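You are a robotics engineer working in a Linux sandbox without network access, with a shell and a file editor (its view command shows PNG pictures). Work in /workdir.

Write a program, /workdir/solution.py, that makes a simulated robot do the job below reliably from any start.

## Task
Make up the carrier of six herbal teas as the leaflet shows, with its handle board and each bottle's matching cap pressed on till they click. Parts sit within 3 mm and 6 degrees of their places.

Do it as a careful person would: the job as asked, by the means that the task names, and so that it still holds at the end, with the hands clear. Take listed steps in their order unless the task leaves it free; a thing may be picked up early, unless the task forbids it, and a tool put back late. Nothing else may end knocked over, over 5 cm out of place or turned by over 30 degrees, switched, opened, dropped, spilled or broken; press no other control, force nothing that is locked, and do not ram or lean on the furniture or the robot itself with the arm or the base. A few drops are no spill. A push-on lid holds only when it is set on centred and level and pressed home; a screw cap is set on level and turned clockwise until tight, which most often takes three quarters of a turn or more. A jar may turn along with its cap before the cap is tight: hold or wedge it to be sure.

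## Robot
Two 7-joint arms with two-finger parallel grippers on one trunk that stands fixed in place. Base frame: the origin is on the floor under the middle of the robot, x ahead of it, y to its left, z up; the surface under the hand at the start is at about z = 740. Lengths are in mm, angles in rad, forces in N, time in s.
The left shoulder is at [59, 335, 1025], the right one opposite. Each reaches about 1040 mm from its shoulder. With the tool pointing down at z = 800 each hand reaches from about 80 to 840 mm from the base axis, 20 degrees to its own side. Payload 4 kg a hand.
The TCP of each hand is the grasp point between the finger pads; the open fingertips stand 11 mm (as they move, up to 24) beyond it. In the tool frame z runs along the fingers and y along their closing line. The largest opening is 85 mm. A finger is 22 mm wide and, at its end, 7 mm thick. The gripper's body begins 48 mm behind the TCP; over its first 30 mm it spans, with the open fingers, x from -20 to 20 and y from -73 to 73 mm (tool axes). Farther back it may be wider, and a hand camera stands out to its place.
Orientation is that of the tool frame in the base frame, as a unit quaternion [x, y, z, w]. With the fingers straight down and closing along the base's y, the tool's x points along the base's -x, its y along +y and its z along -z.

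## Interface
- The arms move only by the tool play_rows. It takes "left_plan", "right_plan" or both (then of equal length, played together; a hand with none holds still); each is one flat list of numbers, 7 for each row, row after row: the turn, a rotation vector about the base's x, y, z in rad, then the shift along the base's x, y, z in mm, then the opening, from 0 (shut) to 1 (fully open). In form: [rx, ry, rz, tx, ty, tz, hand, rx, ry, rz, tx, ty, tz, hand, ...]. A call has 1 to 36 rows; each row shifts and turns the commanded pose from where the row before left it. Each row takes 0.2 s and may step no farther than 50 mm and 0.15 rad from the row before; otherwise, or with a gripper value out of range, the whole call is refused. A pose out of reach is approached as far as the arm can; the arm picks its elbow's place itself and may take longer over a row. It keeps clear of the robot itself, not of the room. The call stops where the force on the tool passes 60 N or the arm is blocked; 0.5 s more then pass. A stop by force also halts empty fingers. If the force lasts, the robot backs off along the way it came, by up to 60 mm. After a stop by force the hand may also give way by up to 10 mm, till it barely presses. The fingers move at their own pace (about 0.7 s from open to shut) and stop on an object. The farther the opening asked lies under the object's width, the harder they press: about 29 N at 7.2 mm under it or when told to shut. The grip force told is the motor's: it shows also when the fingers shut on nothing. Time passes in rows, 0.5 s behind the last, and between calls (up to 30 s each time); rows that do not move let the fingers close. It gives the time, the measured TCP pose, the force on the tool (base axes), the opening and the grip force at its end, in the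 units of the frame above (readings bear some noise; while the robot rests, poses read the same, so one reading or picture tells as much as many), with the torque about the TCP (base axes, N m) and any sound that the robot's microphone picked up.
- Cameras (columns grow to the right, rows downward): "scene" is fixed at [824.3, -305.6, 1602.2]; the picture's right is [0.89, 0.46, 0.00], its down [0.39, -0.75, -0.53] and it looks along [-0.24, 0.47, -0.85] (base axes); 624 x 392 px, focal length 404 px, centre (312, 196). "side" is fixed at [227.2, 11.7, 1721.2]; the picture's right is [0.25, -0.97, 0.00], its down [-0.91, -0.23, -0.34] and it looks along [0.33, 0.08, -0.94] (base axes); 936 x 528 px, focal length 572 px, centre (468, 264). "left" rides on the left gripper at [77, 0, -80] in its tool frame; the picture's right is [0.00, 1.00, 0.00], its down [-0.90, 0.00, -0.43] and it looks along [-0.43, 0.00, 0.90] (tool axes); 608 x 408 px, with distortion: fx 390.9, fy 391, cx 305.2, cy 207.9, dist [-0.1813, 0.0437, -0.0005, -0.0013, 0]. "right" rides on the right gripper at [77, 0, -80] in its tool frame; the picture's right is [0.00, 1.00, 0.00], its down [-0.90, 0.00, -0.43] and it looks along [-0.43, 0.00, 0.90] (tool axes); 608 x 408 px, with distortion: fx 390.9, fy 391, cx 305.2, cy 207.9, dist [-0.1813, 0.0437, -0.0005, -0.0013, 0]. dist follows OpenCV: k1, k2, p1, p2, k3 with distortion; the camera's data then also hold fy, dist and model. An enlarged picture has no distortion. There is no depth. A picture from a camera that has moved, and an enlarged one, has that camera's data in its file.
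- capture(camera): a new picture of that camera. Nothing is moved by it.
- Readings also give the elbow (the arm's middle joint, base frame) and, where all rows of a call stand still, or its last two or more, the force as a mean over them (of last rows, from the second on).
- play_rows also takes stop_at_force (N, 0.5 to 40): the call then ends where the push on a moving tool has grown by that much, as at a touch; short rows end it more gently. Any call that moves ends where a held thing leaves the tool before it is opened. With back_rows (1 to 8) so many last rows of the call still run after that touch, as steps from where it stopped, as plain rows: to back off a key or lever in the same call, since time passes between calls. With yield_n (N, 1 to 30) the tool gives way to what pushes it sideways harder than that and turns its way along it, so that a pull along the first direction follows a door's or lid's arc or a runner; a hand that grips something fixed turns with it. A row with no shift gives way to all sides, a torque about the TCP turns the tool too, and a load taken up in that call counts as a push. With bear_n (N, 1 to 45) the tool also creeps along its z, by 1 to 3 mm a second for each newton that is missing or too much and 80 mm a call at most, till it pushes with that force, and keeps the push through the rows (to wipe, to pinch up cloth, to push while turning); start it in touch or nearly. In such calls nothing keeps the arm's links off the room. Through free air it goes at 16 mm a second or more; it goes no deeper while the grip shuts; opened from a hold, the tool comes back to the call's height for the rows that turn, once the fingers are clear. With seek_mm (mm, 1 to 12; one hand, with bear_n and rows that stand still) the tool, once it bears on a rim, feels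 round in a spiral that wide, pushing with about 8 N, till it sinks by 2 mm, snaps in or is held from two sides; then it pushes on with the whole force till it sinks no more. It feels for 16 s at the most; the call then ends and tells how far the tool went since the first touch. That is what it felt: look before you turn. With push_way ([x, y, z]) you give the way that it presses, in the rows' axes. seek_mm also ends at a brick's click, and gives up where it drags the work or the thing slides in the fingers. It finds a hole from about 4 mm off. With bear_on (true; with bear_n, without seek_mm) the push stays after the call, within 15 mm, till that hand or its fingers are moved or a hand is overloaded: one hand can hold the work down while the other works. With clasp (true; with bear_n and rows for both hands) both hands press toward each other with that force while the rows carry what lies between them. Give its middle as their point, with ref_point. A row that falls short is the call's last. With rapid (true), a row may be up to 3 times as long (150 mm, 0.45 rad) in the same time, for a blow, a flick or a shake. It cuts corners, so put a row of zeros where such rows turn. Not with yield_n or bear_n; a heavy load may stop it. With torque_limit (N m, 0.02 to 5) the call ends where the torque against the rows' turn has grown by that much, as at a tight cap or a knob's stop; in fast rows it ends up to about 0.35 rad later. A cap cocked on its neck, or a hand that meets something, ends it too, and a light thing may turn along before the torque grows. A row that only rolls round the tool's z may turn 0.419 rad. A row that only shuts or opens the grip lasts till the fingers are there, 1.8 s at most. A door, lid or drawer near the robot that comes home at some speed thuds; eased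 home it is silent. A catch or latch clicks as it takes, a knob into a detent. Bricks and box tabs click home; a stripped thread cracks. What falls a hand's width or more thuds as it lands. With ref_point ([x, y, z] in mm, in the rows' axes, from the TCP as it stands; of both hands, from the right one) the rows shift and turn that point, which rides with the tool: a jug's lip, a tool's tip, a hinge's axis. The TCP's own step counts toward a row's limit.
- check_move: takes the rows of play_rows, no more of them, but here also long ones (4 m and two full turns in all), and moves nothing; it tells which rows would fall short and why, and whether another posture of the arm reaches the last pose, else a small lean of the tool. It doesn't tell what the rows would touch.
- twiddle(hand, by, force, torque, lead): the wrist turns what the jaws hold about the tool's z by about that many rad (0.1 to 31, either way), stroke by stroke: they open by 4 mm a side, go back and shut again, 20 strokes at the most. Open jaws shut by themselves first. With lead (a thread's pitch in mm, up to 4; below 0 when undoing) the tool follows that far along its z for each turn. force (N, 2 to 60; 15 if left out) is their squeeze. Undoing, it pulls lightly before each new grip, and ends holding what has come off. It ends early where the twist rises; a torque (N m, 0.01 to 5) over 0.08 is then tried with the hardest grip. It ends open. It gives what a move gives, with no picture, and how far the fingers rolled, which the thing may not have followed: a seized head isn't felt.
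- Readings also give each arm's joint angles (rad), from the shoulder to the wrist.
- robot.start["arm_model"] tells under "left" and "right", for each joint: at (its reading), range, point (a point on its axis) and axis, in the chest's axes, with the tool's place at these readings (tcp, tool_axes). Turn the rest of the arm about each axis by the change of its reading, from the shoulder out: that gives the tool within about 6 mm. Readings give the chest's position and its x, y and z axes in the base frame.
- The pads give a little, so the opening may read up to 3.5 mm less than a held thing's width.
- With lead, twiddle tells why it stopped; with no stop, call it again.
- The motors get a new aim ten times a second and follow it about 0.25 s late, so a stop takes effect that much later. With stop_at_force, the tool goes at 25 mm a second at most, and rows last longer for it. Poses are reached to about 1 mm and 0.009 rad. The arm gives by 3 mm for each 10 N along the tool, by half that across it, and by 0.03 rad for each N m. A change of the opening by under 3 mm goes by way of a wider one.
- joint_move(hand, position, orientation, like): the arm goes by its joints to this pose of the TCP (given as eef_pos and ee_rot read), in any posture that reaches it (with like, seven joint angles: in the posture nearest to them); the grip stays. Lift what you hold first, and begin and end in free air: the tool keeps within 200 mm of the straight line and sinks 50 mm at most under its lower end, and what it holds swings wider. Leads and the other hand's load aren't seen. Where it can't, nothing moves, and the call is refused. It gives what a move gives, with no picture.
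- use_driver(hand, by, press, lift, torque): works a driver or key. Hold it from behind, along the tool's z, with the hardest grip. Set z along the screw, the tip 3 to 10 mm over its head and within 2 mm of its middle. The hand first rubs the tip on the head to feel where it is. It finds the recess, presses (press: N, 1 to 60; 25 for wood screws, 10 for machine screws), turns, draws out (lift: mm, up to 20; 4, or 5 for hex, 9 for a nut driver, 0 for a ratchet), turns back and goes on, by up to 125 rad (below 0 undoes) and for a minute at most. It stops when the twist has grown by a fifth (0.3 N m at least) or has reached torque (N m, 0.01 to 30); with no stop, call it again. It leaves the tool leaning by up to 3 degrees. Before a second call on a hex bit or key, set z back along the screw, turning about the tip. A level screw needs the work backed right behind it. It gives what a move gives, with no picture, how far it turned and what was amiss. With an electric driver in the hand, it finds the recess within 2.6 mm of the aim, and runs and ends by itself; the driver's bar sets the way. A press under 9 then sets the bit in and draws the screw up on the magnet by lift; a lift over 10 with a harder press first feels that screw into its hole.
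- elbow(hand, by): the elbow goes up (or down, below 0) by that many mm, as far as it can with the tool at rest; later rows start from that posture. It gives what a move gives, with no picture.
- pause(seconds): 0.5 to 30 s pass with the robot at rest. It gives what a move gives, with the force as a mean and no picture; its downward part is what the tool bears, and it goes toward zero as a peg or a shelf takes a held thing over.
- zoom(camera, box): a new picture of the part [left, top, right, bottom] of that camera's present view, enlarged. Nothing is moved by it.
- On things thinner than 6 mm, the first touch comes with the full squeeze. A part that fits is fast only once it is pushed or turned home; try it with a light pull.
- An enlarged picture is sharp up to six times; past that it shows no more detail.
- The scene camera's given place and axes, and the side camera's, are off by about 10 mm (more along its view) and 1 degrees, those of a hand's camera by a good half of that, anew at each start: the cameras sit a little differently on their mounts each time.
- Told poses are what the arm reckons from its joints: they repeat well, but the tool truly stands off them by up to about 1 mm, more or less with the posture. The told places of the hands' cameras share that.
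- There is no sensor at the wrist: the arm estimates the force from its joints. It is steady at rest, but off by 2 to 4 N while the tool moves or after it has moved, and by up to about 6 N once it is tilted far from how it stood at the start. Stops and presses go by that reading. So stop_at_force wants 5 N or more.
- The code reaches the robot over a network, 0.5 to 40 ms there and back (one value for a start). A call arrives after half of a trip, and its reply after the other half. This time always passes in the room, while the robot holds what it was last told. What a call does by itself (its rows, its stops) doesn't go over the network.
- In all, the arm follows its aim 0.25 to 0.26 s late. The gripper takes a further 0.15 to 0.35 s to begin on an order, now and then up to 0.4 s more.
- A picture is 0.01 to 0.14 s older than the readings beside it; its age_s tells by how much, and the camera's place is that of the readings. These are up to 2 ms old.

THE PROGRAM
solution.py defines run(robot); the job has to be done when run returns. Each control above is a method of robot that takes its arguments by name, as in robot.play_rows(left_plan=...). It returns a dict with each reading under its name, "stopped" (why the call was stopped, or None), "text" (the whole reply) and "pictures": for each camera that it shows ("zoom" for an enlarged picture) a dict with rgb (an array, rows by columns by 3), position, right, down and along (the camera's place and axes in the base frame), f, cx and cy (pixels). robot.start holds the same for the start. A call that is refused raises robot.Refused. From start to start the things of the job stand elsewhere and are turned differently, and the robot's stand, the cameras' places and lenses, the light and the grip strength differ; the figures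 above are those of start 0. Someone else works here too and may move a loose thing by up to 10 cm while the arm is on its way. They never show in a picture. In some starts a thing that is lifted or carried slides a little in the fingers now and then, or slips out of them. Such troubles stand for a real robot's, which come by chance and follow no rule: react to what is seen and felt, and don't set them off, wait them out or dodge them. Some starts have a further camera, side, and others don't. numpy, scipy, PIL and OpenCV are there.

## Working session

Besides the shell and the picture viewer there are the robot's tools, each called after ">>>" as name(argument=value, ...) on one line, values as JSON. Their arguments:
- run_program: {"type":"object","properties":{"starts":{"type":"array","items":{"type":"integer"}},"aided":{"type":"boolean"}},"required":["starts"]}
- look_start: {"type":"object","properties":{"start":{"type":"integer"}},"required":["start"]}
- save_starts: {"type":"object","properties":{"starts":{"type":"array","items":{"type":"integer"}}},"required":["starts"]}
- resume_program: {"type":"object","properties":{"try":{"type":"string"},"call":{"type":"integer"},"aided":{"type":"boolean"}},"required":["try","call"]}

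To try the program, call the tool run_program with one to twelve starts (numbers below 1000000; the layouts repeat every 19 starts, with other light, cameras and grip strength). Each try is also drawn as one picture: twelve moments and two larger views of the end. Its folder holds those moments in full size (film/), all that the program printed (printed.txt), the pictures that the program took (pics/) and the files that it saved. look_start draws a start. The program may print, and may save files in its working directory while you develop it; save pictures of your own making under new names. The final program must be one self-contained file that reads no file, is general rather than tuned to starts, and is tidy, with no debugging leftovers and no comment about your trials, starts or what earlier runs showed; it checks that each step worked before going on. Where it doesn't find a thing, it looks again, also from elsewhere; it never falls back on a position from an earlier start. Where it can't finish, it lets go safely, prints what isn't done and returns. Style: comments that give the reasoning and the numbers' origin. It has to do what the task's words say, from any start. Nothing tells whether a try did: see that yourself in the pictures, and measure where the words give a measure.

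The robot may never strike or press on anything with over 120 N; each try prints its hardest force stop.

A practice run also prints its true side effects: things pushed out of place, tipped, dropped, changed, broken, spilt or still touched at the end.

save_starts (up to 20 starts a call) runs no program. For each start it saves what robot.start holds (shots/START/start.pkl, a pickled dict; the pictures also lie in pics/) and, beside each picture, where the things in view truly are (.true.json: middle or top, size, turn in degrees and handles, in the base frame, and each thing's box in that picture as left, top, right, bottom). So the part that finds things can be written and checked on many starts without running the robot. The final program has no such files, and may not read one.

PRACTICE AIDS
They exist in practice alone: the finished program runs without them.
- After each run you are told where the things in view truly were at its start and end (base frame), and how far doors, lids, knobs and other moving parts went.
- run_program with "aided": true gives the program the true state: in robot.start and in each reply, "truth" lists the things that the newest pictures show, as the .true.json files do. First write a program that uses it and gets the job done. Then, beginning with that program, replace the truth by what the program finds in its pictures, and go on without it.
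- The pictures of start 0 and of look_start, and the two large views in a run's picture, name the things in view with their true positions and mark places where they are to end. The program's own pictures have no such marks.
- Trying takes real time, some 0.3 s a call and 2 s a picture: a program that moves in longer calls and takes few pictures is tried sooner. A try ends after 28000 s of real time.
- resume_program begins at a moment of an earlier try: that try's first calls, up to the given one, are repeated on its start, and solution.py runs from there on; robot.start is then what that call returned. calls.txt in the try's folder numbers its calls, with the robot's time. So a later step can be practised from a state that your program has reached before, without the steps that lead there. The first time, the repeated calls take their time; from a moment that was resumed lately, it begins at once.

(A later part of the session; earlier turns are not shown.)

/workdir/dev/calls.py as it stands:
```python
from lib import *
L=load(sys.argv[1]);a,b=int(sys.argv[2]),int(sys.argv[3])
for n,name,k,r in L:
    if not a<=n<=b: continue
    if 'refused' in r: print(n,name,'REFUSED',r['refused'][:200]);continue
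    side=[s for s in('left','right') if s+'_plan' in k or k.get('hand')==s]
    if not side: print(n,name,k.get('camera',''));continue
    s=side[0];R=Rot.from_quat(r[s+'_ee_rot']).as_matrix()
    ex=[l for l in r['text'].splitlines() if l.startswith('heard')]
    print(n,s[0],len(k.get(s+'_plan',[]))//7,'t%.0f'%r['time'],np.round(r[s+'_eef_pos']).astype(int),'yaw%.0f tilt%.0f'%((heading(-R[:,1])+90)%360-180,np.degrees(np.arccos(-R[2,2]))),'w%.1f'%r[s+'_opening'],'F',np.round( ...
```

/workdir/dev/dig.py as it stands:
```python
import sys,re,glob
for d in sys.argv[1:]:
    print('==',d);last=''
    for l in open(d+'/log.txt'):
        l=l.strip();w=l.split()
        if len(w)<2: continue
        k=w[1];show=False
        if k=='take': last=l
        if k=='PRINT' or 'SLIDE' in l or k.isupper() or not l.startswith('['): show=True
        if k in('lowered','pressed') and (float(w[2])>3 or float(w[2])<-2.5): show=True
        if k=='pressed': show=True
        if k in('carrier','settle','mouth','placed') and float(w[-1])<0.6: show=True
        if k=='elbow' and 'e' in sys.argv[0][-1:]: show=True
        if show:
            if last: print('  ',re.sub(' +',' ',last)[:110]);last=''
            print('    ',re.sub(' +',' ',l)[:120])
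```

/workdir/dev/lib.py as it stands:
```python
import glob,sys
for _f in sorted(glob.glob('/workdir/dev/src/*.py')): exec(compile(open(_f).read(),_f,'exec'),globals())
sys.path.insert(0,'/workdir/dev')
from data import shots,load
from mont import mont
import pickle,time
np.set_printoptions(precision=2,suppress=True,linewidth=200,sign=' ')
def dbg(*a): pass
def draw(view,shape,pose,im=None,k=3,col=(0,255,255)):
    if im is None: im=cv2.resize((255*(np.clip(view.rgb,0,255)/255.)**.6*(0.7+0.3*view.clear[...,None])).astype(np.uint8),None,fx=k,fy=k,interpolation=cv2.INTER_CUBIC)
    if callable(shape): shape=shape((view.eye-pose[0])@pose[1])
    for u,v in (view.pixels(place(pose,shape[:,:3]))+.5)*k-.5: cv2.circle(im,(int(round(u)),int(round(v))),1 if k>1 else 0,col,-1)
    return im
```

>>> run_program(starts=[0,2])

```text
start 0: the program ran to its end; ended at 545 s after 365 calls; force stops 0; side effects: none; picture: runs/012_start0/film.png
truly, at the start (base frame, mm): wooden bottle carrier middle [632.0, 126.0, 771.0], turned -95.0 degrees; short divider middle [749.0, -35.0, 777.0], turned 0.0 degrees; short divider middle [749.0, -75.0, 777.0], turned 0.0 degrees; yellow tea bottle middle [445.0, 190.0, 802.0], turned -4.0 degrees; yellow tea bottle middle [739.0, 405.0, 802.0], turned 34.0 degrees; red tea bottle middle [720.0, 289.0, 802.0], turned 9.0 degrees; red tea bottle middle [521.0, 288.0, 802.0], turned 50.0 degrees; green tea bottle middle [630.0, 303.0, 802.0], turned -11.0 degrees; green tea bottle middle [506.0, 373.0, 802.0], turned 14.0 degrees; handle board middle [749.0, -115.0, 829.0], turned 0.0 degrees; yellow bottle cap middle [575.0, -34.0, 747.0], turned 62.0 degrees; yellow bottle cap middle [444.0, -34.0, 747.0],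 turned 71.0 degrees; red bottle cap middle [503.0, -118.0, 747.0], turned 108.0 degrees; red bottle cap middle [514.0, -30.0, 747.0], turned 90.0 degrees; green bottle cap middle [626.0, -198.0, 747.0], turned 119.0 degrees; green bottle cap middle [599.0, -121.0, 747.0], turned 93.0 degrees
truly, at the end (base frame, mm): wooden bottle carrier middle [633.0, 126.0, 771.0], turned -96.0 degrees; short divider middle [635.0, 156.0, 781.0], turned -6.0 degrees; short divider middle [630.0, 96.0, 781.0], turned -5.0 degrees; yellow tea bottle middle [668.0, 182.0, 810.0], turned -1.0 degrees; yellow tea bottle middle [608.0, 188.0, 810.0], turned -16.0 degrees; red tea bottle middle [603.0, 129.0, 810.0], turned 4.0 degrees; red tea bottle middle [663.0, 123.0, 810.0], turned 44.0 degrees; green tea bottle middle [597.0, 70.0, 810.0], turned -16.0 degrees; green tea bottle middle [656.0, 64.0, 810.0], turned 8.0 degrees; handle board middle [633.0, 126.0, 833.0], turned 85.0 degrees; yellow bottle cap middle [608.0, 188.0, 868.0], turned 35.0 degrees; yellow bottle cap middle [668.0, 182.0, 868.0], turned 75.0 degrees; red bottle cap middle [603.0, 129.0, 868.0], turned 111.0 degrees; red bottle cap middle [663.0, 123.0, 868.0], turned 85.0 degrees; green bottle cap middle [597.0, 70.0, 868.0], turned 118.0 degrees; green bottle cap middle [656.0, 64.0, 868.0], turned 87.0 degrees
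Setback: the green cap has been moved
Done

start 2: the program ran to its end; ended at 588 s after 398 calls; force stops 0; side effects: none; picture: runs/012_start2/film.png
truly, at the start (base frame, mm): wooden bottle carrier middle [650.0, 115.0, 771.0], turned -83.0 degrees; short divider middle [749.0, -35.0, 777.0], turned 0.0 degrees; short divider middle [749.0, -75.0, 777.0], turned 0.0 degrees; yellow tea bottle middle [483.0, 255.0, 802.0], turned -5.0 degrees; yellow tea bottle middle [751.0, 410.0, 802.0], turned 55.0 degrees; red tea bottle middle [721.0, 323.0, 802.0], turned 9.0 degrees; red tea bottle middle [643.0, 386.0, 802.0], turned 6.0 degrees; green tea bottle middle [554.0, 278.0, 802.0], turned -5.0 degrees; green tea bottle middle [476.0, 331.0, 802.0], turned 0.0 degrees; handle board middle [749.0, -115.0, 829.0], turned 0.0 degrees; yellow bottle cap middle [600.0, -34.0, 747.0], turned 95.0 degrees; yellow bottle cap middle [435.0, -178.0, 747.0], turned 66.0 degrees; red bottle cap middle [410.0, -11.0, 747.0], turned 74.0 degrees; red bottle cap middle [505.0, 44.0, 747.0], turned 58.0 degrees; green bottle cap middle [552.0, -186.0, 747.0], turned 98.0 degrees; green bottle cap middle [474.0, -36.0, 747.0], turned 102.0 degrees
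truly, at the end (base frame, mm): wooden bottle carrier middle [650.0, 115.0, 771.0], turned -83.0 degrees; short divider middle [645.0, 145.0, 781.0], turned 8.0 degrees; short divider middle [653.0, 86.0, 781.0], turned 7.0 degrees; yellow tea bottle middle [672.0, 178.0, 810.0], turned 10.0 degrees; yellow tea bottle middle [612.0, 171.0, 810.0], turned 17.0 degrees; red tea bottle middle [679.0, 119.0, 810.0], turned 17.0 degrees; red tea bottle middle [621.0, 111.0, 810.0], turned 17.0 degrees; green tea bottle middle [626.0, 52.0, 810.0], turned 2.0 degrees; green tea bottle middle [688.0, 59.0, 810.0], turned 8.0 degrees; handle board middle [650.0, 115.0, 833.0], turned 98.0 degrees; yellow bottle cap middle [612.0, 171.0, 868.0], turned 48.0 degrees; yellow bottle cap middle [672.0, 178.0, 868.0], turned 74.0 degrees; red bottle cap middle [621.0, 111.0, 868.0], turned 90.0 degrees; red bottle cap middle [679.0, 119.0, 868.0], turned 65.0 degrees; green bottle cap middle [688.0, 59.0, 868.0], turned 105.0 degrees; green bottle cap middle [626.0, 52.0, 868.0], turned 120.0 degrees
Setback: the red bottle has slipped out
Setback: the green bottle has slipped out
Done
```

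```bash
cd /workdir && python dev/dig.py runs/012_start0 runs/012_start2; cd dev && python events.py ../runs/012_start0 ../runs/012_start2
```

```text
== runs/012_start0
   [49] take divider [748.77 -75.99 745.45] cost 3.3 yaw -0 put -6 tilt 25
     [78] lowered 52.9 False stopped in row 20 (right hand): the force on the t
     [84] lowered 53.4 False stopped in row 20 (right hand): the force on the t
     [90] lowered 54.7 False stopped in row 20 (right hand): the force on the t
     [97] pressed 1.9 True
   [317] take green cap [ 626.75 -197.61 742.29] cost 7.6 yaw 0 put 2 tilt 15
     [321] settle green cap [-2.75 3.33 -0.01] 0.02
     [321] PRINT Setback: the green cap has been moved
   [339] take green cap [ 607.39 -100.67 738.84] cost 7.6 yaw 0 put 3 tilt 15
     [365] PRINT Done
== runs/012_start2
   [50] take divider [749.26 -74.49 744.99] cost 3.3 yaw 0 put 8 tilt 25
     [79] lowered 52.7 False stopped in row 20 (right hand): the force on the t
     [85] lowered 52.7 False stopped in row 20 (right hand): the force on the t
     [91] lowered 54.2 False stopped in row 20 (right hand): the force on the t
   [163] take red bottle [643.55 386.34 741.44] cost 5.9 yaw 0 put 7 tilt 6
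     [172] PRINT Setback: the red bottle has slipped out
   [210] take green bottle [554. 278.68 741.31] cost 6.4 yaw 0 put 8 tilt 6
     [219] PRINT Setback: the green bottle has slipped out
   [372] take green cap [474.92 -35.77 739.84] cost 8.2 yaw 0 put 15 tilt 18
     [398] PRINT Done
== ../runs/012_start0
== ../runs/012_start2
```

View /workdir/runs/012_start2/film.png

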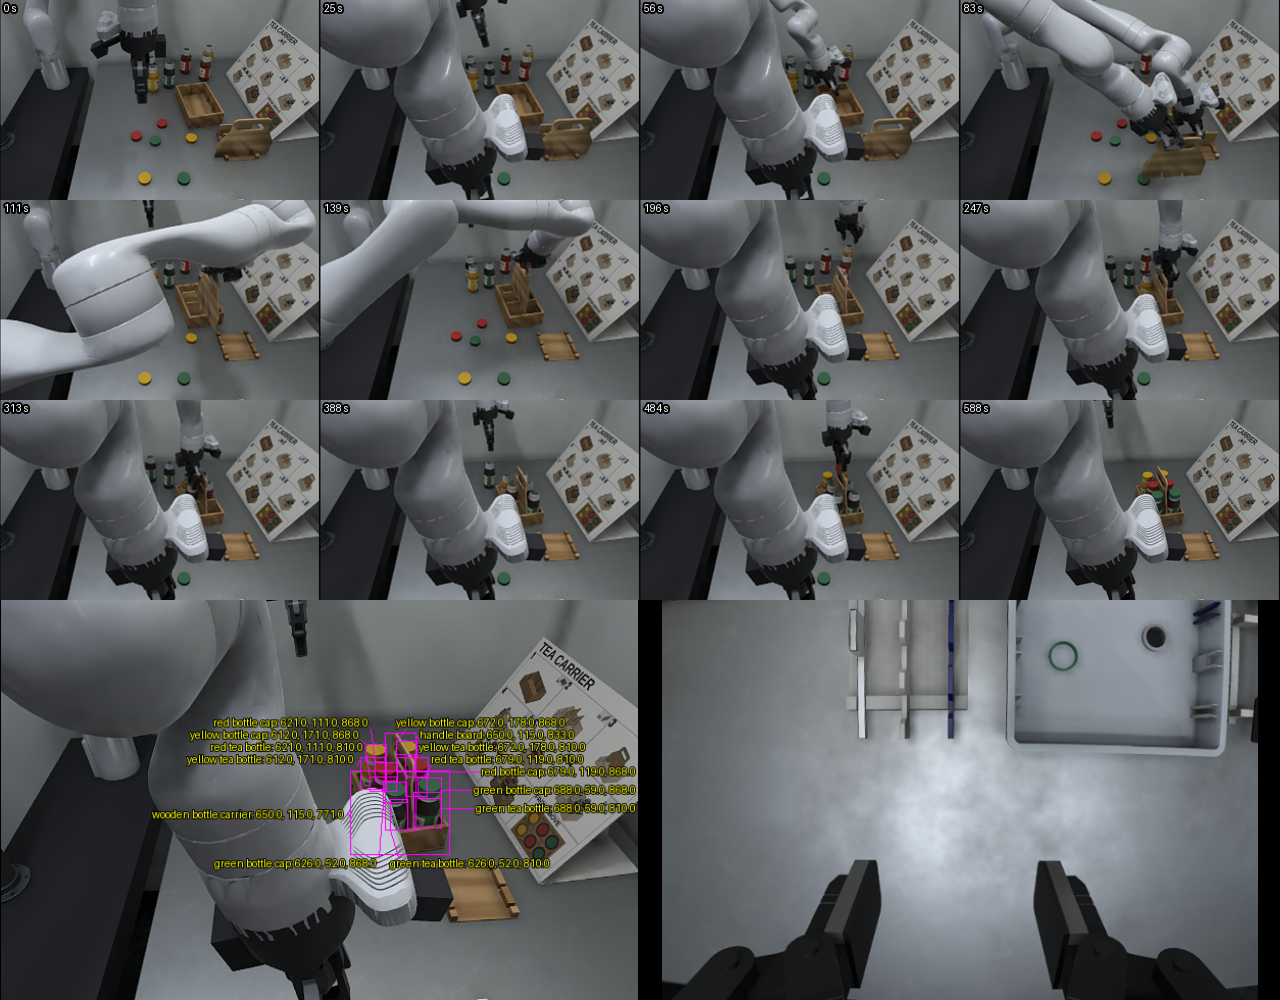

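```bash
cd /workdir && sed -n '/\[50\] take/,/\[112\]/p' runs/012_start2/log.txt | cut -c1-170; python dev/calls.py runs/012_start2 168 173
```

```text
[50] take divider [749.26 -74.49 744.99] cost 3.3 yaw 0 put 8 tilt 25
[52] spot divider [749.   -74.29 743.12] [-0.26  0.2  -1.87] 0.96
[54] settle divider [ 0.12  0.1  -0.26] 0.72
[58] settle divider [ 0.04 -0.72  0.46] 0.92
[60] carrier [649.58 115.57 740.13] 7.45 [ 0.09  0.27 -0.37] 0.96
[63] carrier [649.59 115.49 740.24] 7.47 [ 0.01 -0.08  0.11] 0.92
[66] lowered -1.0 False 
[70] placed divider [-0.19  0.15  0.65] 0.78
[73] elbow [ 422.  -383.1 1231.9] [ 375.  -269.9 1297. ] [0.206, 0.869, -0.005, 0.876, -0.703, 1.388, 1.627] [-0.02  0.44  0.17]
[74] carrier [649.11 115.03 739.43] 7.55 [-0.48 -0.46 -0.81] 0.97
[77] carrier [649.14 114.84 739.34] 7.53 [ 0.03 -0.19 -0.09] 0.96
[79] lowered 52.7 False stopped in row 20 (right hand): the force on the t
[83] carrier [649.42 114.91 739.03] 7.59 [ 0.29  0.07 -0.31] 0.95
[85] lowered 52.7 False stopped in row 20 (right hand): the force on the t
[89] carrier [648.87 114.72 738.77] 7.50 [-0.55 -0.19 -0.26] 0.97
[91] lowered 54.2 False stopped in row 20 (right hand): the force on the t
[95] carrier [649.31 114.93 739.  ] 7.54 [0.44 0.21 0.24] 0.96
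[98] lowered 1.3 True stopped in row 5 (right hand): the force on the to
[102] placed handle [ 0.1  -1.11 -0.03] 0.65
[103] take yellow bottle [483.02 254.98 741.1 ] cost 5.1 yaw 0 put 16 tilt 6
[105] spot yellow bottle [483.19 254.85 741.29] [ 0.17 -0.13  0.19] 0.97
[107] settle yellow bottle [-0.01  0.37  0.18] 1.00
[111] settle yellow bottle [-0.23 -0.43 -0.04] 0.97
[113] load yellow bottle 0.97 moved 0.1 [0. 0. 0.] [-0.  0.  0.] 
[113] carrier [650.03 115.42 739.77] 7.54 [0.72 0.5  0.77] 0.99
[116] load yellow bottle 0.95 moved 0.1 [0. 0. 0.] [-0.  0.  0.] 
[116] carrier [649.97 115.25 740.29] 7.49 [-0.06 -0.17  0.52] 0.93
[119] lowered 1.0 False stopped in row 5 (left hand): the force on the too
[123] placed yellow bottle [ 0.33 -0.17  0.54] 0.91
[123] take yellow bottle [751.34 409.89 741.79] cost 5.5 yaw 45 put 7 tilt 18
[125] spot yellow bottle [751.59 410.3  741.16] [ 0.25  0.41 -0.63] 1.00
[127] settle yellow bottle [0.11 0.18 0.29] 1.00
[131] settle yellow bottle [ 0.07 -0.25  0.15] 1.00
[133] load yellow bottle 0.98 moved 0.1 [0. 0. 0.] [ 0. -0. -0.] 
[133] carrier [649.92 115.57 739.79] 7.53 [-0.05  0.32 -0.5 ] 0.97
[136] load yellow bottle 0.95 moved 0.1 [0. 0. 0.] [ 0. -0. -0.] 
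[136] carrier [649.61 115.56 740.44] 7.57 [-0.31 -0.02  0.65] 0.91
[139] lowered 1.0 False stopped in row 4 (left hand): the force on the too
[143] placed yellow bottle [0.5  0.19 0.52] 0.96
[143] take red bottle [721.56 323.53 741.44] cost 6.2 yaw 0 put 8 tilt 6
[145] spot red bottle [721.48 323.75 740.77] [-0.09  0.22 -0.68] 1.00
[147] settle red bottle [0.21 0.1  0.42] 1.00
[151] settle red bottle [-0.2   0.01  0.  ] 0.98
[153] load red bottle 1.00 moved 0.1 [0. 0. 0.] [-0. -0.  0.] 
[153] carrier [650.03 115.63 739.48] 7.54 [ 0.42  0.08 -0.96] 0.95
[156] load red bottle 1.00 moved 0.1 [0. 0. 0.] [-0. -0.  0.] 
[156] carrier [649.87 115.58 739.71] 7.50 [-0.16 -0.05  0.22] 0.81
[159] lowered 1.4 False stopped in row 5 (left hand): the force on the too
[163] placed red bottle [-0.16  0.51  0.97] 0.93
[163] take red bottle [643.55 386.34 741.44] cost 5.9 yaw 0 put 7 tilt 6
[165] spot red bottle [643.47 386.28 741.14] [-0.08 -0.06 -0.31] 1.00
[167] settle red bottle [ 0.18 -0.03  0.32] 1.00
[171] settle red bottle [ 0.15  0.53 -0.1 ] 1.00
[172] PRINT Setback: the red bottle has slipped out
[190] carrier? [649.8  115.63 740.45] 0.7988636363636363
[190] carrier? [653.06  90.56 739.96] 0.46714031971580816
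[190] carrier? [649.79 115.64 740.42] 0.9290322580645162
[190] green cap? [ 799.37 -306.4   739.23] 0.86 0.58 tint 1.00 even 0.59 around 1.00
[190] survey [649.79 115.64 740.42] 7.4837480193838575 [('green bottle', [554.0, 279.0, 741.0]), ('green bottle', [477.0, 331.0, 741.0]), ('red bottle', [645.0, 387.0, 74
[190] take red bottle [644.89 386.8  741.26] cost 5.9 yaw 0 put 7 tilt 6
[192] spot red bottle [645.14 387.02 741.45] [0.25 0.22 0.19] 1.00
[194] settle red bottle [-0.18 -0.13 -0.09] 1.00
[198] settle red bottle [ 0.07  0.08 -0.02] 0.96
[200] load red bottle 1.00 moved 0.1 [0. 0. 0.] [-0. -0. -0.] 
[200] carrier [650.18 115.52 739.31] 7.53 [ 0.39 -0.11 -1.11] 0.96
[203] load red bottle 1.00 moved 0.1 [0. 0. 0.] [-0. -0. -0.] 
[203] carrier [649.85 115.57 739.82] 7.51 [-0.33  0.05  0.51] 0.92
[206] lowered 1.6 False stopped in row 5 (left hand): the force on the too
[210] placed red bottle [ 0.35 -0.25  1.11] 0.67
[210] take green bottle [554.   278.68 741.31] cost 6.4 yaw 0 put 8 tilt 6
[212] bottle? [612.53 168.36 744.09] 0.90 0.62 {'yellow': 0.7, 'red': 0.0, 'green': 0.0, 'wood': 1.0, 'grey': 0.0}
[212] spot green bottle [554.41 278.52 741.25] [ 0.41 -0.15 -0.06] 0.94
[214] settle green bottle [-0.14  0.25  0.17] 1.00
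[218] settle green bottle [-0.12  0.05 -0.18] 0.98
[219] PRINT Setback: the green bottle has slipped out
[237] carrier? [649.75 115.62 740.7 ] 0.7300683371298405
[237] carrier? [653.52  86.77 739.51] 0.4052600119545726
[237] carrier? [649.76 115.62 740.62] 0.8789759503491078
[237] green cap? [ 799.35 -306.37  739.27] 0.88 0.54 tint 1.00 even 0.60 around 1.00
[237] survey [649.76 115.62 740.62] 7.49599689295219 [('green bottle', [477.0, 331.0, 741.0]), ('green bottle', [555.0, 279.0, 741.0]), ('yellow cap', [436.0, -177.0, 741
[237] take green bottle [476.6  331.13 740.76] cost 6.4 yaw 0 put 7 tilt 6
[239] spot green bottle [476.85 331.23 740.96] [0.26 0.1  0.2 ] 1.00
[241] settle green bottle [ 0.32 -0.18  0.31] 1.00
[245] settle green bottle [-0.84 -0.55 -0.05] 0.97
[247] load green bottle 1.00 moved 0.1 [0. 0. 0.] [ 0.  0. -0.] 
[247] carrier [650.07 115.52 740.18] 7.50 [ 0.31 -0.1  -0.44] 0.87
[250] load green bottle 1.00 moved 0.1 [0. 0. 0.] [ 0.  0. -0.] 
[250] carrier [649.71 115.62 739.7 ] 7.54 [-0.37  0.1  -0.49] 0.71
[253] lowered 1.6 False stopped in row 5 (left hand): the force on the too
[257] placed green bottle [ 0.48 -1.03  1.17] 0.93
[257] take green bottle [554.75 278.74 741.35] cost 5.9 yaw 0 put 8 tilt 6
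[259] bottle? [612.46 168.65 743.84] 0.91 0.58 {'yellow': 0.7, 'red': 0.0, 'green': 0.0, 'wood': 1.0, 'grey': 0.0}
[259] spot green bottle [555.12 278.99 741.14] [ 0.37  0.25 -0.2 ] 0.94
[261] settle green bottle [-0.25 -0.16  0.16] 1.00
[265] settle green bottle [0.12 0.04 0.05] 0.98
[267] load green bottle 1.00 moved 0.0 [0. 0. 0.] [-0.  0.  0.] 
[267] carrier [649.66 115.89 739.13] 7.49 [-0.05  0.26 -0.56] 0.93
[270] load green bottle 1.00 moved 0.1 [0. 0. 0.] [-0.  0.  0.] 
[270] carrier [649.65 115.63 739.9 ] 7.52 [-0.   -0.26  0.77] 0.89
[273] lowered 1.4 False stopped in row 5 (left hand): the force on the too
[277] placed green bottle [-0.67 -0.06  1.15] 0.80
[277] take yellow cap [ 436.11 -177.48  741.06] cost 6.8 yaw 0 put 8 tilt 6
[279] bottle? [ 532.71 -179.75  740.04] 0.66 0.55 {'yellow': 0.0, 'red': 0.0, 'green': 0.0, 'wood': 0.0, 'grey': 1.0}
[279] spot yellow cap [ 435.86 -177.98  741.05] [-0.25 -0.5  -0.01] 1.00
[281] settle yellow cap [-0.2  0.1 -0.1] 1.00
[285] settle yellow cap [ 0.37 -0.42  0.46] 1.00
[287] load yellow cap 0.97 moved 0.5 [0. 0. 0.] [ 0.  0. -0.] 
[287] carrier [649.78 115.55 739.88] 7.52 [ 0.13 -0.08 -0.02] 0.96
[289] load yellow cap 0.97 moved 0.5 [0. 0. 0.] [ 0.  0. -0.] 
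[289] mouth [672.21 178.63 749.27] [ 0.55 -0.33  1.39] 1.00
[292] lowered -0.7 True stopped in row 26 (left hand): the force on the to
[296] placed yellow cap [ 0.23 -0.6  -0.37] 1.00
[296] take yellow cap [600.67 -34.06 740.44] cost 8.6 yaw 45 put -0 tilt 21
[298] bottle? [626.64  53.   743.35] 0.89 0.70 {'yellow': 0.05, 'red': 0.05, 'green': 0.05, 'wood': 0.38, 'grey': 0.44}
[298] spot yellow cap [600.18 -34.46 739.61] [-0.49 -0.4  -0.83] 1.00
[300] settle yellow cap [0.44 0.24 0.99] 1.00
[304] settle yellow cap [-0.61  0.37  0.28] 1.00
[306] load yellow cap 0.97 moved 1.0 [0. 0. 0.] [ 0. -0.  0.] 
[306] carrier [649.8  115.86 739.76] 7.54 [ 0.02  0.32 -0.12] 0.95
[308] load yellow cap 0.87 moved 1.0 [0. 0. 0.] [ 0. -0.  0.] 
[308] mouth [612.43 171.56 748.96] [0.25 0.15 1.2 ] 1.00
[311] lowered -0.9 True stopped in row 26 (left hand): the force on the to
[315] placed yellow cap [-0.16 -0.08 -0.37] 1.00
[315] take red cap [505.01  43.99 740.44] cost 10.1 yaw 0 put 8 tilt 9
[317] bottle? [527.62  47.42 739.58] 0.92 0.45 {'yellow': 0.0, 'red': 0.0, 'green': 0.0, 'wood': 0.0, 'grey': 1.0}
[317] spot red cap [505.    44.34 739.86] [-0.01  0.34 -0.58] 1.00
[319] settle red cap [-0.56 -0.09  0.6 ] 1.00
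[323] settle red cap [0.12 0.62 0.37] 1.00
[325] load red cap 1.00 moved 0.6 [0. 0. 0.] [-0.  0.  0.] 
[325] carrier [649.88 115.41 739.89] 7.42 [ 0.08 -0.46  0.13] 0.83
[327] load red cap 0.97 moved 0.3 [0. 0. 0.] [-0.  0.  0.] 
[327] mouth [679.73 119.78 749.09] [0.1 0.5 1.2] 1.00
[330] lowered -1.2 True stopped in row 27 (left hand): the force on the to
[334] placed red cap [ 0.37 -0.14 -0.09] 1.00
[334] take red cap [410.53 -10.38 740.93] cost 8.2 yaw 0 put 15 tilt 21
[336] bottle? [465.31 -23.79 739.7 ] 0.93 0.45 {'yellow': 0.0, 'red': 0.0, 'green': 0.0, 'wood': 0.0, 'grey': 1.0}
[336] spot red cap [410.05 -10.32 739.31] [-0.48  0.06 -1.62] 1.00
[338] settle red cap [-0.38  0.03  1.11] 1.00
[342] settle red cap [-0.04  0.04  0.2 ] 1.00
[344] load red cap 0.91 moved 1.2 [0. 0. 0.] [-0.  0. -0.] 
[344] carrier [649.69 115.43 739.48] 7.56 [-0.19  0.03 -0.41] 0.90
[346] load red cap 0.91 moved 1.1 [0. 0. 0.] [-0.  0. -0.] 
[346] mouth [620.04 111.4  748.51] [ 0.09 -0.09  1.02] 1.00
[349] lowered -0.5 True stopped in row 25 (left hand): the force on the to
[353] placed red cap [ 0.8  -0.36 -0.28] 1.00
[353] take green cap [ 552.37 -185.67  740.68] cost 8.8 yaw 0 put 8 tilt 6
[355] bottle? [ 577.56 -183.96  739.86] 0.91 0.53 {'yellow': 0.0, 'red': 0.0, 'green': 0.0, 'wood': 0.0, 'grey': 1.0}
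[355] bottle? [ 609.56 -177.9   739.99] 0.53 0.65 {'yellow': 0.0, 'red': 0.0, 'green': 0.0, 'wood': 0.0, 'grey': 0.0}
[355] spot green cap [ 552.67 -186.1   741.28] [ 0.3  -0.43  0.6 ] 1.00
[357] settle green cap [-0.4  -0.39 -0.39] 0.90
[361] settle green cap [-0.76 -0.33  0.12] 0.91
[363] load green cap 0.97 moved 0.4 [0. 0. 0.] [-0.  0.  0.] 
[363] carrier [649.77 115.73 739.39] 7.50 [ 0.09  0.29 -0.09] 0.95
[365] load green cap 1.00 moved 0.4 [0. 0. 0.] [-0.  0.  0.] 
[365] mouth [687.85  59.19 749.12] [ 0.5  -0.97  1.73] 1.00
[368] lowered -1.9 True stopped in row 28 (left hand): the force on the to
[372] placed green cap [0.58 0.24 0.05] 1.00
[372] take green cap [474.92 -35.77 739.84] cost 8.2 yaw 0 put 15 tilt 18
[374] bottle? [489.81 -33.34 739.46] 0.93 0.47 {'yellow': 0.0, 'red': 0.0, 'green': 0.0, 'wood': 0.0, 'grey': 1.0}
[374] spot green cap [474.67 -36.35 740.31] [-0.25 -0.59  0.47] 1.00
[376] settle green cap [0.15 0.18 0.25] 1.00
[380] settle green cap [-0.3  -0.16  0.24] 1.00
[382] load green cap 0.97 moved 0.3 [0. 0. 0.] [-0. -0. -0.] 
[382] carrier [649.86 115.93 739.79] 7.59 [0.08 0.2  0.4 ] 0.90
[384] load green cap 1.00 moved 0.1 [0. 0. 0.] [-0. -0. -0.] 
[384] mouth [626.93  52.21 748.49] [-1.12 -0.28  0.69] 1.00
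[387] lowered -2.2 True stopped in row 27 (left hand): the force on the to
[391] placed green cap [-1.31 -0.2  -0.26] 1.00
[398] final handle [ 0.66  0.39 -1.16] 0.65
[398] final yellow cap [-0.28 -1.4  -0.39] 1.00
[398] final yellow cap [-0.1  -0.93 -0.27] 0.98
[398] final red cap [-0.04 -1.07  0.86] 1.00
[398] final red cap [ 0.54 -0.44  0.75] 1.00
[398] final green cap [-0.02 -0.32 -0.31] 1.00
[398] final green cap [-0.8  -0.18  0.72] 1.00
[398] PRINT Done
168 l 1 t256 [ 642  387  900] yaw0 tilt6 w52.4 F [ 1  0 -2] elb [  326   386  1346] q  
169 l 6 t258 [ 642  386  878] yaw0 tilt6 w52.4 F [ 0  0 -1] elb [  334   387  1339] q  
170 l 2 t260 [ 642  386  878] yaw0 tilt6 w30.4 F [ 0  0  0] elb [  334   386  1339] q  
171 capture left
172 l 20 t262 [ 642  387  994] yaw0 tilt7 w0.0 F [ 0 -1  0] elb [  300   380  1367] q  stopped in row 7 (left hand): the held thing left the tool; the comman
173 l 2 t263 [ 641  387  989] yaw0 tilt6 w14.9 F [ 0 -2 -2] elb [  301   380  1366] q  
```

```bash
cd /workdir && sed -n '/\[163\] take/,/\[186\]/p' runs/012_start2/log.txt | cut -c1-220; cat dev/calls.py dev/tr.py dev/pics.py
```

```text
[163] take red bottle [643.55 386.34 741.44] cost 5.9 yaw 0 put 7 tilt 6
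[165] spot red bottle [643.47 386.28 741.14] [-0.08 -0.06 -0.31] 1.00
[167] settle red bottle [ 0.18 -0.03  0.32] 1.00
[171] settle red bottle [ 0.15  0.53 -0.1 ] 1.00
[172] PRINT Setback: the red bottle has slipped out
[190] carrier? [649.8  115.63 740.45] 0.7988636363636363
[190] carrier? [653.06  90.56 739.96] 0.46714031971580816
[190] carrier? [649.79 115.64 740.42] 0.9290322580645162
[190] green cap? [ 799.37 -306.4   739.23] 0.86 0.58 tint 1.00 even 0.59 around 1.00
[190] survey [649.79 115.64 740.42] 7.4837480193838575 [('green bottle', [554.0, 279.0, 741.0]), ('green bottle', [477.0, 331.0, 741.0]), ('red bottle', [645.0, 387.0, 741.0]), ('yellow cap', [436.0, -178.0, 741.0]), ('y
[190] take red bottle [644.89 386.8  741.26] cost 5.9 yaw 0 put 7 tilt 6
[192] spot red bottle [645.14 387.02 741.45] [0.25 0.22 0.19] 1.00
[194] settle red bottle [-0.18 -0.13 -0.09] 1.00
[198] settle red bottle [ 0.07  0.08 -0.02] 0.96
[200] load red bottle 1.00 moved 0.1 [0. 0. 0.] [-0. -0. -0.] 
[200] carrier [650.18 115.52 739.31] 7.53 [ 0.39 -0.11 -1.11] 0.96
[203] load red bottle 1.00 moved 0.1 [0. 0. 0.] [-0. -0. -0.] 
[203] carrier [649.85 115.57 739.82] 7.51 [-0.33  0.05  0.51] 0.92
[206] lowered 1.6 False stopped in row 5 (left hand): the force on the too
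[210] placed red bottle [ 0.35 -0.25  1.11] 0.67
[210] take green bottle [554.   278.68 741.31] cost 6.4 yaw 0 put 8 tilt 6
[212] bottle? [612.53 168.36 744.09] 0.90 0.62 {'yellow': 0.7, 'red': 0.0, 'green': 0.0, 'wood': 1.0, 'grey': 0.0}
[212] spot green bottle [554.41 278.52 741.25] [ 0.41 -0.15 -0.06] 0.94
[214] settle green bottle [-0.14  0.25  0.17] 1.00
[218] settle green bottle [-0.12  0.05 -0.18] 0.98
[219] PRINT Setback: the green bottle has slipped out
[237] carrier? [649.75 115.62 740.7 ] 0.7300683371298405
[237] carrier? [653.52  86.77 739.51] 0.4052600119545726
[237] carrier? [649.76 115.62 740.62] 0.8789759503491078
[237] green cap? [ 799.35 -306.37  739.27] 0.88 0.54 tint 1.00 even 0.60 around 1.00
[237] survey [649.76 115.62 740.62] 7.49599689295219 [('green bottle', [477.0, 331.0, 741.0]), ('green bottle', [555.0, 279.0, 741.0]), ('yellow cap', [436.0, -177.0, 741.0]), ('yellow cap', [601.0, -34.0, 740.0]), ('red
[237] take green bottle [476.6  331.13 740.76] cost 6.4 yaw 0 put 7 tilt 6
[239] spot green bottle [476.85 331.23 740.96] [0.26 0.1  0.2 ] 1.00
[241] settle green bottle [ 0.32 -0.18  0.31] 1.00
[245] settle green bottle [-0.84 -0.55 -0.05] 0.97
[247] load green bottle 1.00 moved 0.1 [0. 0. 0.] [ 0.  0. -0.] 
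[247] carrier [650.07 115.52 740.18] 7.50 [ 0.31 -0.1  -0.44] 0.87
[250] load green bottle 1.00 moved 0.1 [0. 0. 0.] [ 0.  0. -0.] 
[250] carrier [649.71 115.62 739.7 ] 7.54 [-0.37  0.1  -0.49] 0.71
[253] lowered 1.6 False stopped in row 5 (left hand): the force on the too
[257] placed green bottle [ 0.48 -1.03  1.17] 0.93
[257] take green bottle [554.75 278.74 741.35] cost 5.9 yaw 0 put 8 tilt 6
[259] bottle? [612.46 168.65 743.84] 0.91 0.58 {'yellow': 0.7, 'red': 0.0, 'green': 0.0, 'wood': 1.0, 'grey': 0.0}
[259] spot green bottle [555.12 278.99 741.14] [ 0.37  0.25 -0.2 ] 0.94
[261] settle green bottle [-0.25 -0.16  0.16] 1.00
[265] settle green bottle [0.12 0.04 0.05] 0.98
[267] load green bottle 1.00 moved 0.0 [0. 0. 0.] [-0.  0.  0.] 
[267] carrier [649.66 115.89 739.13] 7.49 [-0.05  0.26 -0.56] 0.93
[270] load green bottle 1.00 moved 0.1 [0. 0. 0.] [-0.  0.  0.] 
[270] carrier [649.65 115.63 739.9 ] 7.52 [-0.   -0.26  0.77] 0.89
[273] lowered 1.4 False stopped in row 5 (left hand): the force on the too
[277] placed green bottle [-0.67 -0.06  1.15] 0.80
[277] take yellow cap [ 436.11 -177.48  741.06] cost 6.8 yaw 0 put 8 tilt 6
[279] bottle? [ 532.71 -179.75  740.04] 0.66 0.55 {'yellow': 0.0, 'red': 0.0, 'green': 0.0, 'wood': 0.0, 'grey': 1.0}
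[279] spot yellow cap [ 435.86 -177.98  741.05] [-0.25 -0.5  -0.01] 1.00
[281] settle yellow cap [-0.2  0.1 -0.1] 1.00
[285] settle yellow cap [ 0.37 -0.42  0.46] 1.00
[287] load yellow cap 0.97 moved 0.5 [0. 0. 0.] [ 0.  0. -0.] 
[287] carrier [649.78 115.55 739.88] 7.52 [ 0.13 -0.08 -0.02] 0.96
[289] load yellow cap 0.97 moved 0.5 [0. 0. 0.] [ 0.  0. -0.] 
[289] mouth [672.21 178.63 749.27] [ 0.55 -0.33  1.39] 1.00
[292] lowered -0.7 True stopped in row 26 (left hand): the force on the to
[296] placed yellow cap [ 0.23 -0.6  -0.37] 1.00
[296] take yellow cap [600.67 -34.06 740.44] cost 8.6 yaw 45 put -0 tilt 21
[298] bottle? [626.64  53.   743.35] 0.89 0.70 {'yellow': 0.05, 'red': 0.05, 'green': 0.05, 'wood': 0.38, 'grey': 0.44}
[298] spot yellow cap [600.18 -34.46 739.61] [-0.49 -0.4  -0.83] 1.00
[300] settle yellow cap [0.44 0.24 0.99] 1.00
[304] settle yellow cap [-0.61  0.37  0.28] 1.00
[306] load yellow cap 0.97 moved 1.0 [0. 0. 0.] [ 0. -0.  0.] 
[306] carrier [649.8  115.86 739.76] 7.54 [ 0.02  0.32 -0.12] 0.95
[308] load yellow cap 0.87 moved 1.0 [0. 0. 0.] [ 0. -0.  0.] 
[308] mouth [612.43 171.56 748.96] [0.25 0.15 1.2 ] 1.00
[311] lowered -0.9 True stopped in row 26 (left hand): the force on the to
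[315] placed yellow cap [-0.16 -0.08 -0.37] 1.00
[315] take red cap [505.01  43.99 740.44] cost 10.1 yaw 0 put 8 tilt 9
[317] bottle? [527.62  47.42 739.58] 0.92 0.45 {'yellow': 0.0, 'red': 0.0, 'green': 0.0, 'wood': 0.0, 'grey': 1.0}
[317] spot red cap [505.    44.34 739.86] [-0.01  0.34 -0.58] 1.00
[319] settle red cap [-0.56 -0.09  0.6 ] 1.00
[323] settle red cap [0.12 0.62 0.37] 1.00
[325] load red cap 1.00 moved 0.6 [0. 0. 0.] [-0.  0.  0.] 
[325] carrier [649.88 115.41 739.89] 7.42 [ 0.08 -0.46  0.13] 0.83
[327] load red cap 0.97 moved 0.3 [0. 0. 0.] [-0.  0.  0.] 
[327] mouth [679.73 119.78 749.09] [0.1 0.5 1.2] 1.00
[330] lowered -1.2 True stopped in row 27 (left hand): the force on the to
[334] placed red cap [ 0.37 -0.14 -0.09] 1.00
[334] take red cap [410.53 -10.38 740.93] cost 8.2 yaw 0 put 15 tilt 21
[336] bottle? [465.31 -23.79 739.7 ] 0.93 0.45 {'yellow': 0.0, 'red': 0.0, 'green': 0.0, 'wood': 0.0, 'grey': 1.0}
[336] spot red cap [410.05 -10.32 739.31] [-0.48  0.06 -1.62] 1.00
[338] settle red cap [-0.38  0.03  1.11] 1.00
[342] settle red cap [-0.04  0.04  0.2 ] 1.00
[344] load red cap 0.91 moved 1.2 [0. 0. 0.] [-0.  0. -0.] 
[344] carrier [649.69 115.43 739.48] 7.56 [-0.19  0.03 -0.41] 0.90
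[346] load red cap 0.91 moved 1.1 [0. 0. 0.] [-0.  0. -0.] 
[346] mouth [620.04 111.4  748.51] [ 0.09 -0.09  1.02] 1.00
[349] lowered -0.5 True stopped in row 25 (left hand): the force on the to
[353] placed red cap [ 0.8  -0.36 -0.28] 1.00
[353] take green cap [ 552.37 -185.67  740.68] cost 8.8 yaw 0 put 8 tilt 6
[355] bottle? [ 577.56 -183.96  739.86] 0.91 0.53 {'yellow': 0.0, 'red': 0.0, 'green': 0.0, 'wood': 0.0, 'grey': 1.0}
[355] bottle? [ 609.56 -177.9   739.99] 0.53 0.65 {'yellow': 0.0, 'red': 0.0, 'green': 0.0, 'wood': 0.0, 'grey': 0.0}
[355] spot green cap [ 552.67 -186.1   741.28] [ 0.3  -0.43  0.6 ] 1.00
[357] settle green cap [-0.4  -0.39 -0.39] 0.90
[361] settle green cap [-0.76 -0.33  0.12] 0.91
[363] load green cap 0.97 moved 0.4 [0. 0. 0.] [-0.  0.  0.] 
[363] carrier [649.77 115.73 739.39] 7.50 [ 0.09  0.29 -0.09] 0.95
[365] load green cap 1.00 moved 0.4 [0. 0. 0.] [-0.  0.  0.] 
[365] mouth [687.85  59.19 749.12] [ 0.5  -0.97  1.73] 1.00
[368] lowered -1.9 True stopped in row 28 (left hand): the force on the to
[372] placed green cap [0.58 0.24 0.05] 1.00
[372] take green cap [474.92 -35.77 739.84] cost 8.2 yaw 0 put 15 tilt 18
[374] bottle? [489.81 -33.34 739.46] 0.93 0.47 {'yellow': 0.0, 'red': 0.0, 'green': 0.0, 'wood': 0.0, 'grey': 1.0}
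[374] spot green cap [474.67 -36.35 740.31] [-0.25 -0.59  0.47] 1.00
[376] settle green cap [0.15 0.18 0.25] 1.00
[380] settle green cap [-0.3  -0.16  0.24] 1.00
[382] load green cap 0.97 moved 0.3 [0. 0. 0.] [-0. -0. -0.] 
[382] carrier [649.86 115.93 739.79] 7.59 [0.08 0.2  0.4 ] 0.90
[384] load green cap 1.00 moved 0.1 [0. 0. 0.] [-0. -0. -0.] 
[384] mouth [626.93  52.21 748.49] [-1.12 -0.28  0.69] 1.00
[387] lowered -2.2 True stopped in row 27 (left hand): the force on the to
[391] placed green cap [-1.31 -0.2  -0.26] 1.00
[398] final handle [ 0.66  0.39 -1.16] 0.65
[398] final yellow cap [-0.28 -1.4  -0.39] 1.00
[398] final yellow cap [-0.1  -0.93 -0.27] 0.98
[398] final red cap [-0.04 -1.07  0.86] 1.00
[398] final red cap [ 0.54 -0.44  0.75] 1.00
[398] final green cap [-0.02 -0.32 -0.31] 1.00
[398] final green cap [-0.8  -0.18  0.72] 1.00
[398] PRINT Done
from lib import *
L=load(sys.argv[1]);a,b=int(sys.argv[2]),int(sys.argv[3])
for n,name,k,r in L:
    if not a<=n<=b: continue
    if 'refused' in r: print(n,name,'REFUSED',r['refused'][:200]);continue
    side=[s for s in('left','right') if s+'_plan' in k or k.get('hand')==s]
    if not side: print(n,name,k.get('camera',''));continue
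    s=side[0];R=Rot.from_quat(r[s+'_ee_rot']).as_matrix()
    ex=[l for l in r['text'].splitlines() if l.startswith('heard')]
    print(n,s[0],len(k.get(s+'_plan',[]))//7,'t%.0f'%r['time'],np.round(r[s+'_eef_pos']).astype(int),'yaw%.0f tilt%.0f'%((heading(-R[:,1])+90)%360-180,np.degrees(np.arccos(-R[2,2]))),'w%.1f'%r[s+'_opening'],'F',np.round(r[s+'_force']).astype(int),'elb',np.round(r[s+'_elbow']).astype(int),'q',np.round(r[s+'_joint angles'],1) if len(sys.argv)>4 else '',(r['stopped'] or '')[:70],*ex)
from lib import *
d,name,a,b=sys.argv[1],sys.argv[2],int(sys.argv[3]),int(sys.argv[4])
prev=None
for s in shots(d):
    if a<=s['n']<=b and s['truth']:
        o=[(np.round(t['centre']).astype(int).tolist(),t['yaw'],t.get('tilt'),t.get('foot_top_z')) for t in s['truth'] if name in t['name']]
        if o: print(s['n'],s['cam'],np.round(s.get('tcp',0),1),o)
from lib import *
S={s['n'] or s['cam']:s for s in shots(sys.argv[1])};ns=[n for n in eval(sys.argv[2]) if n in S]
mont([(255*(S[n]['pic']['rgb']/255.)**.7).astype(np.uint8) for n in ns],'v/m.png',int(sys.argv[3]) if len(sys.argv)>3 else 3,float(sys.argv[4]) if len(sys.argv)>4 else 1,ns)
```

```bash
cd /workdir && for r in runs/010_start* runs/012_start*; do echo $r $(awk '/take handle/{h=1} /take .*bottle/{h=0} h&&/lowered|pressed/{printf "%s ",$3}' $r/log.txt); done; sed -n '/take handle/,/take divider/p' runs/012_start2/log.txt | cut -c1-130;  sed -n '/take handle/,/take divider/p' runs/012_start0/log.txt | cut -c1-130; grep -n "def put" -A48 dev/src_010/*job*.py | cut -d- -f3- | cut -c1-150 | head -70
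```

```text
runs/010_start1 -0.6 3.2 2.1
runs/010_start10
runs/010_start11 -0.8 1.1
runs/010_start2 -0.7 6.8
runs/010_start23 -1.2 2.8 1.4
runs/010_start27 53.3 53.8 53.4 52.9 53.8 52.5
runs/010_start3 -0.7 1.3
runs/010_start5 -0.8
runs/010_start6 -0.9 51.3 51.0 52.6 52.3 52.6 52.6 53.0 53.2 54.0 60.1 54.2 59.8
runs/010_start7 -0.9 3.1 2.0
runs/010_start8 -0.9 1.6
runs/010_start9 -0.5 54.1 3.9 2.7
runs/012_start0 -0.0 52.9 53.4 54.7 2.7 1.9
runs/012_start2 -1.0 52.7 52.7 54.2 1.3
[40] take handle [ 749.96 -114.32  745.1 ] cost 4.7 yaw -0 put 98 tilt 40
[42] spot handle [ 747.04 -114.96  744.57] [-2.92 -0.64 -0.53] 0.78
[44] settle handle [ 0.05 -0.25 -0.18] 0.93
[48] settle handle [-0.19  0.52 -0.29] 1.00
[50] elbow [ 203.2 -227.8 1406.9] [ 203.  -227.  1407.1] [0.656, 0.424, 0.417, 1.991, 0.443, 0.098, -0.756] [-0.13  0.21  0.37]
[50] take divider [749.26 -74.49 744.99] cost 3.3 yaw 0 put 8 tilt 25
[40] take handle [ 749.6  -115.51  746.08] cost 4.6 yaw -0 put 84 tilt 40
[42] spot handle [ 747.39 -114.57  745.47] [-2.2   0.95 -0.61] 0.82
[44] settle handle [-0.23 -0.08 -0.21] 0.82
[48] settle handle [ 0.25  0.48 -0.29] 1.00
[49] take divider [748.77 -75.99 745.45] cost 3.3 yaw -0 put -6 tilt 25
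329:    def put(self, hand, seat):




35, 0, 52)}.get(kind, (0, 0, 0))







 [0, 110 * (kind == 'handle'), 0], goal[1] @ load.turn)), above=True)






1, 0), (0, 1.2), (0, -1.2)):










 WIDTH[kind]) > 3.8:











 goal[0], '%.2f' % agree)



 WIDTH[hand.load.kind]) > 3.8:
```

```bash
cd /workdir && for r in runs/010_start* runs/012_start*; do echo $r $(awk '/take handle/{h=1} /take divider/{h=0} h&&/spot|settle/{$1="";$2="";$3="";printf "%s |",$0}' $r/log.txt | sed 's/  */ /g' | cut -c1-150); done; grep -n "def settle" -A14 dev/src_010/*job*.py;  grep -n "def fitted" -A12 dev/src_010/*thing*.py; diff <(grep -A16 "^def board_edges" dev/src_010/*thing*.py) <(grep -A16 "^def board_edges" dev/src/40_things.py)
```

```text
runs/010_start1 [ 746.49 -114.06 745.12] [-4.43 0.35 -0.16] | [ 0.98 0.03 -0.08] 0.80 | [-0.23 0.15 -0.08] 0.85 |
runs/010_start10
runs/010_start11 [ 747.37 -115.26 744.66] [-1.6 -1.05 -0.04] | [-0.89 0.56 -0.08] 0.82 | [ 0.2 -0.51 -0.14] 1.00 |
runs/010_start2 [ 746.89 -115.2 744.65] [-2.8 -0.8 -0.28] | [-0.15 -0.1 -0.2 ] 0.84 | [ 0.01 0.92 -0.3 ] 1.00 |
runs/010_start23 [ 751.51 -114.35 745.46] [-1.53 0.4 -0.8 ] | [-0.17 -0.04 -0.28] 0.93 | [ 0.4 -0.43 -0.3 ] 1.00 |
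runs/010_start27 [ 747.04 -115.71 743.99] [-1.88 -1.77 -0.77] | [-0.07 -0.48 -0.17] 0.65 | [-0.14 0.27 0.11] 1.00 |
runs/010_start3 [ 747.93 -113.81 745.42] [-2.4 1.97 0.25] | [-0.24 0.03 -0.13] 0.88 | [ 0.98 -0.14 -0.11] 1.00 |
runs/010_start5 [ 747.39 -114.13 743.83] [-1.75 1.01 -0.22] | [ 0.12 -0.01 -0. ] 0.73 | [ 0.99 -0.29 -0.05] 0.97 |
runs/010_start6 [ 747.64 -115.13 744.24] [-2.17 0.55 -0.13] | [ 0.29 0.14 -0.15] 0.55 | [-0.6 0.56 -0.21] 1.00 |
runs/010_start7 [ 746.46 -114.07 744.88] [-2.68 0.04 -0.23] | [ 1.44 -0.24 -0.11] 0.97 | [-0.26 0.81 -0.19] 0.85 |
runs/010_start8 [ 747.72 -115.08 744.79] [-1.07 -0.26 0.27] | [-0.88 0.12 -0.02] 0.68 | [ 1.47 -0.17 0.1 ] 0.79 |
runs/010_start9 [ 747.07 -114.38 745.69] [-5.26 -0.37 -0.52] | [-0.55 0.23 -0.05] 0.65 | [-0.5 -0.47 -0.24] 1.00 |
runs/012_start0 [ 747.39 -114.57 745.47] [-2.2 0.95 -0.61] 0.82 | [-0.23 -0.08 -0.21] 0.82 | [ 0.25 0.48 -0.29] 1.00 |
runs/012_start2 [ 747.04 -114.96 744.57] [-2.92 -0.64 -0.53] 0.78 | [ 0.05 -0.25 -0.18] 0.93 | [-0.19 0.52 -0.29] 1.00 |
277:    def settle(self, hand, thing, reach):
278-        """A last look at a part between or just under the fingers."""
279-        view = hand.look()
280-        ways = lattice((1.5 if thing.kind in OUTLINE else reach, 0.75), (reach, 0.75), 0, 0, 0, 0)
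281-        pose, agree = thing.fitted([view], nudge(view, thing.edges, thing.mix, thing.pose, ways), 0.7)
282-        dbg('settle', thing, pose[0] - thing.pose[0], '%.2f' % agree)
283-        if agree < 0.45:
284-            raise Setback(f'the {thing} has been moved')
285-        thing.pose = pose
286-        return view
287-
288-    def target(self, hand, seat):
289-        """Looks at the load and at where it is to go; gives that pose."""
290-        view, load = hand.look(), hand.load
291-        self.check_load(hand, view)
90:    def fitted(self, views, pose=None, rise=1.5):
91-        """Its pose in the views, standing level, and how well that agrees."""
92-        yaw = 0.0 if self.kind in ('bottle', 'cap') else 0.03
93-        return fit(views, self.edges, self.mix, pose or self.pose, (3, 3, rise, 0, 0, yaw))
94-
95-    def tint(self, views):
96-        """The shares of colours on a cap's top, or on a bottle's shoulder and label's borders."""
97-        found = []
98-        for view in views:
99-            eye = place(undo(self.pose), view.eye)
100-            if self.kind == 'cap':
101-                points = np.vstack([ring(r, 14.5)[:, :3] for r in (3, 7, 11, 15)])
102-            else:
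```

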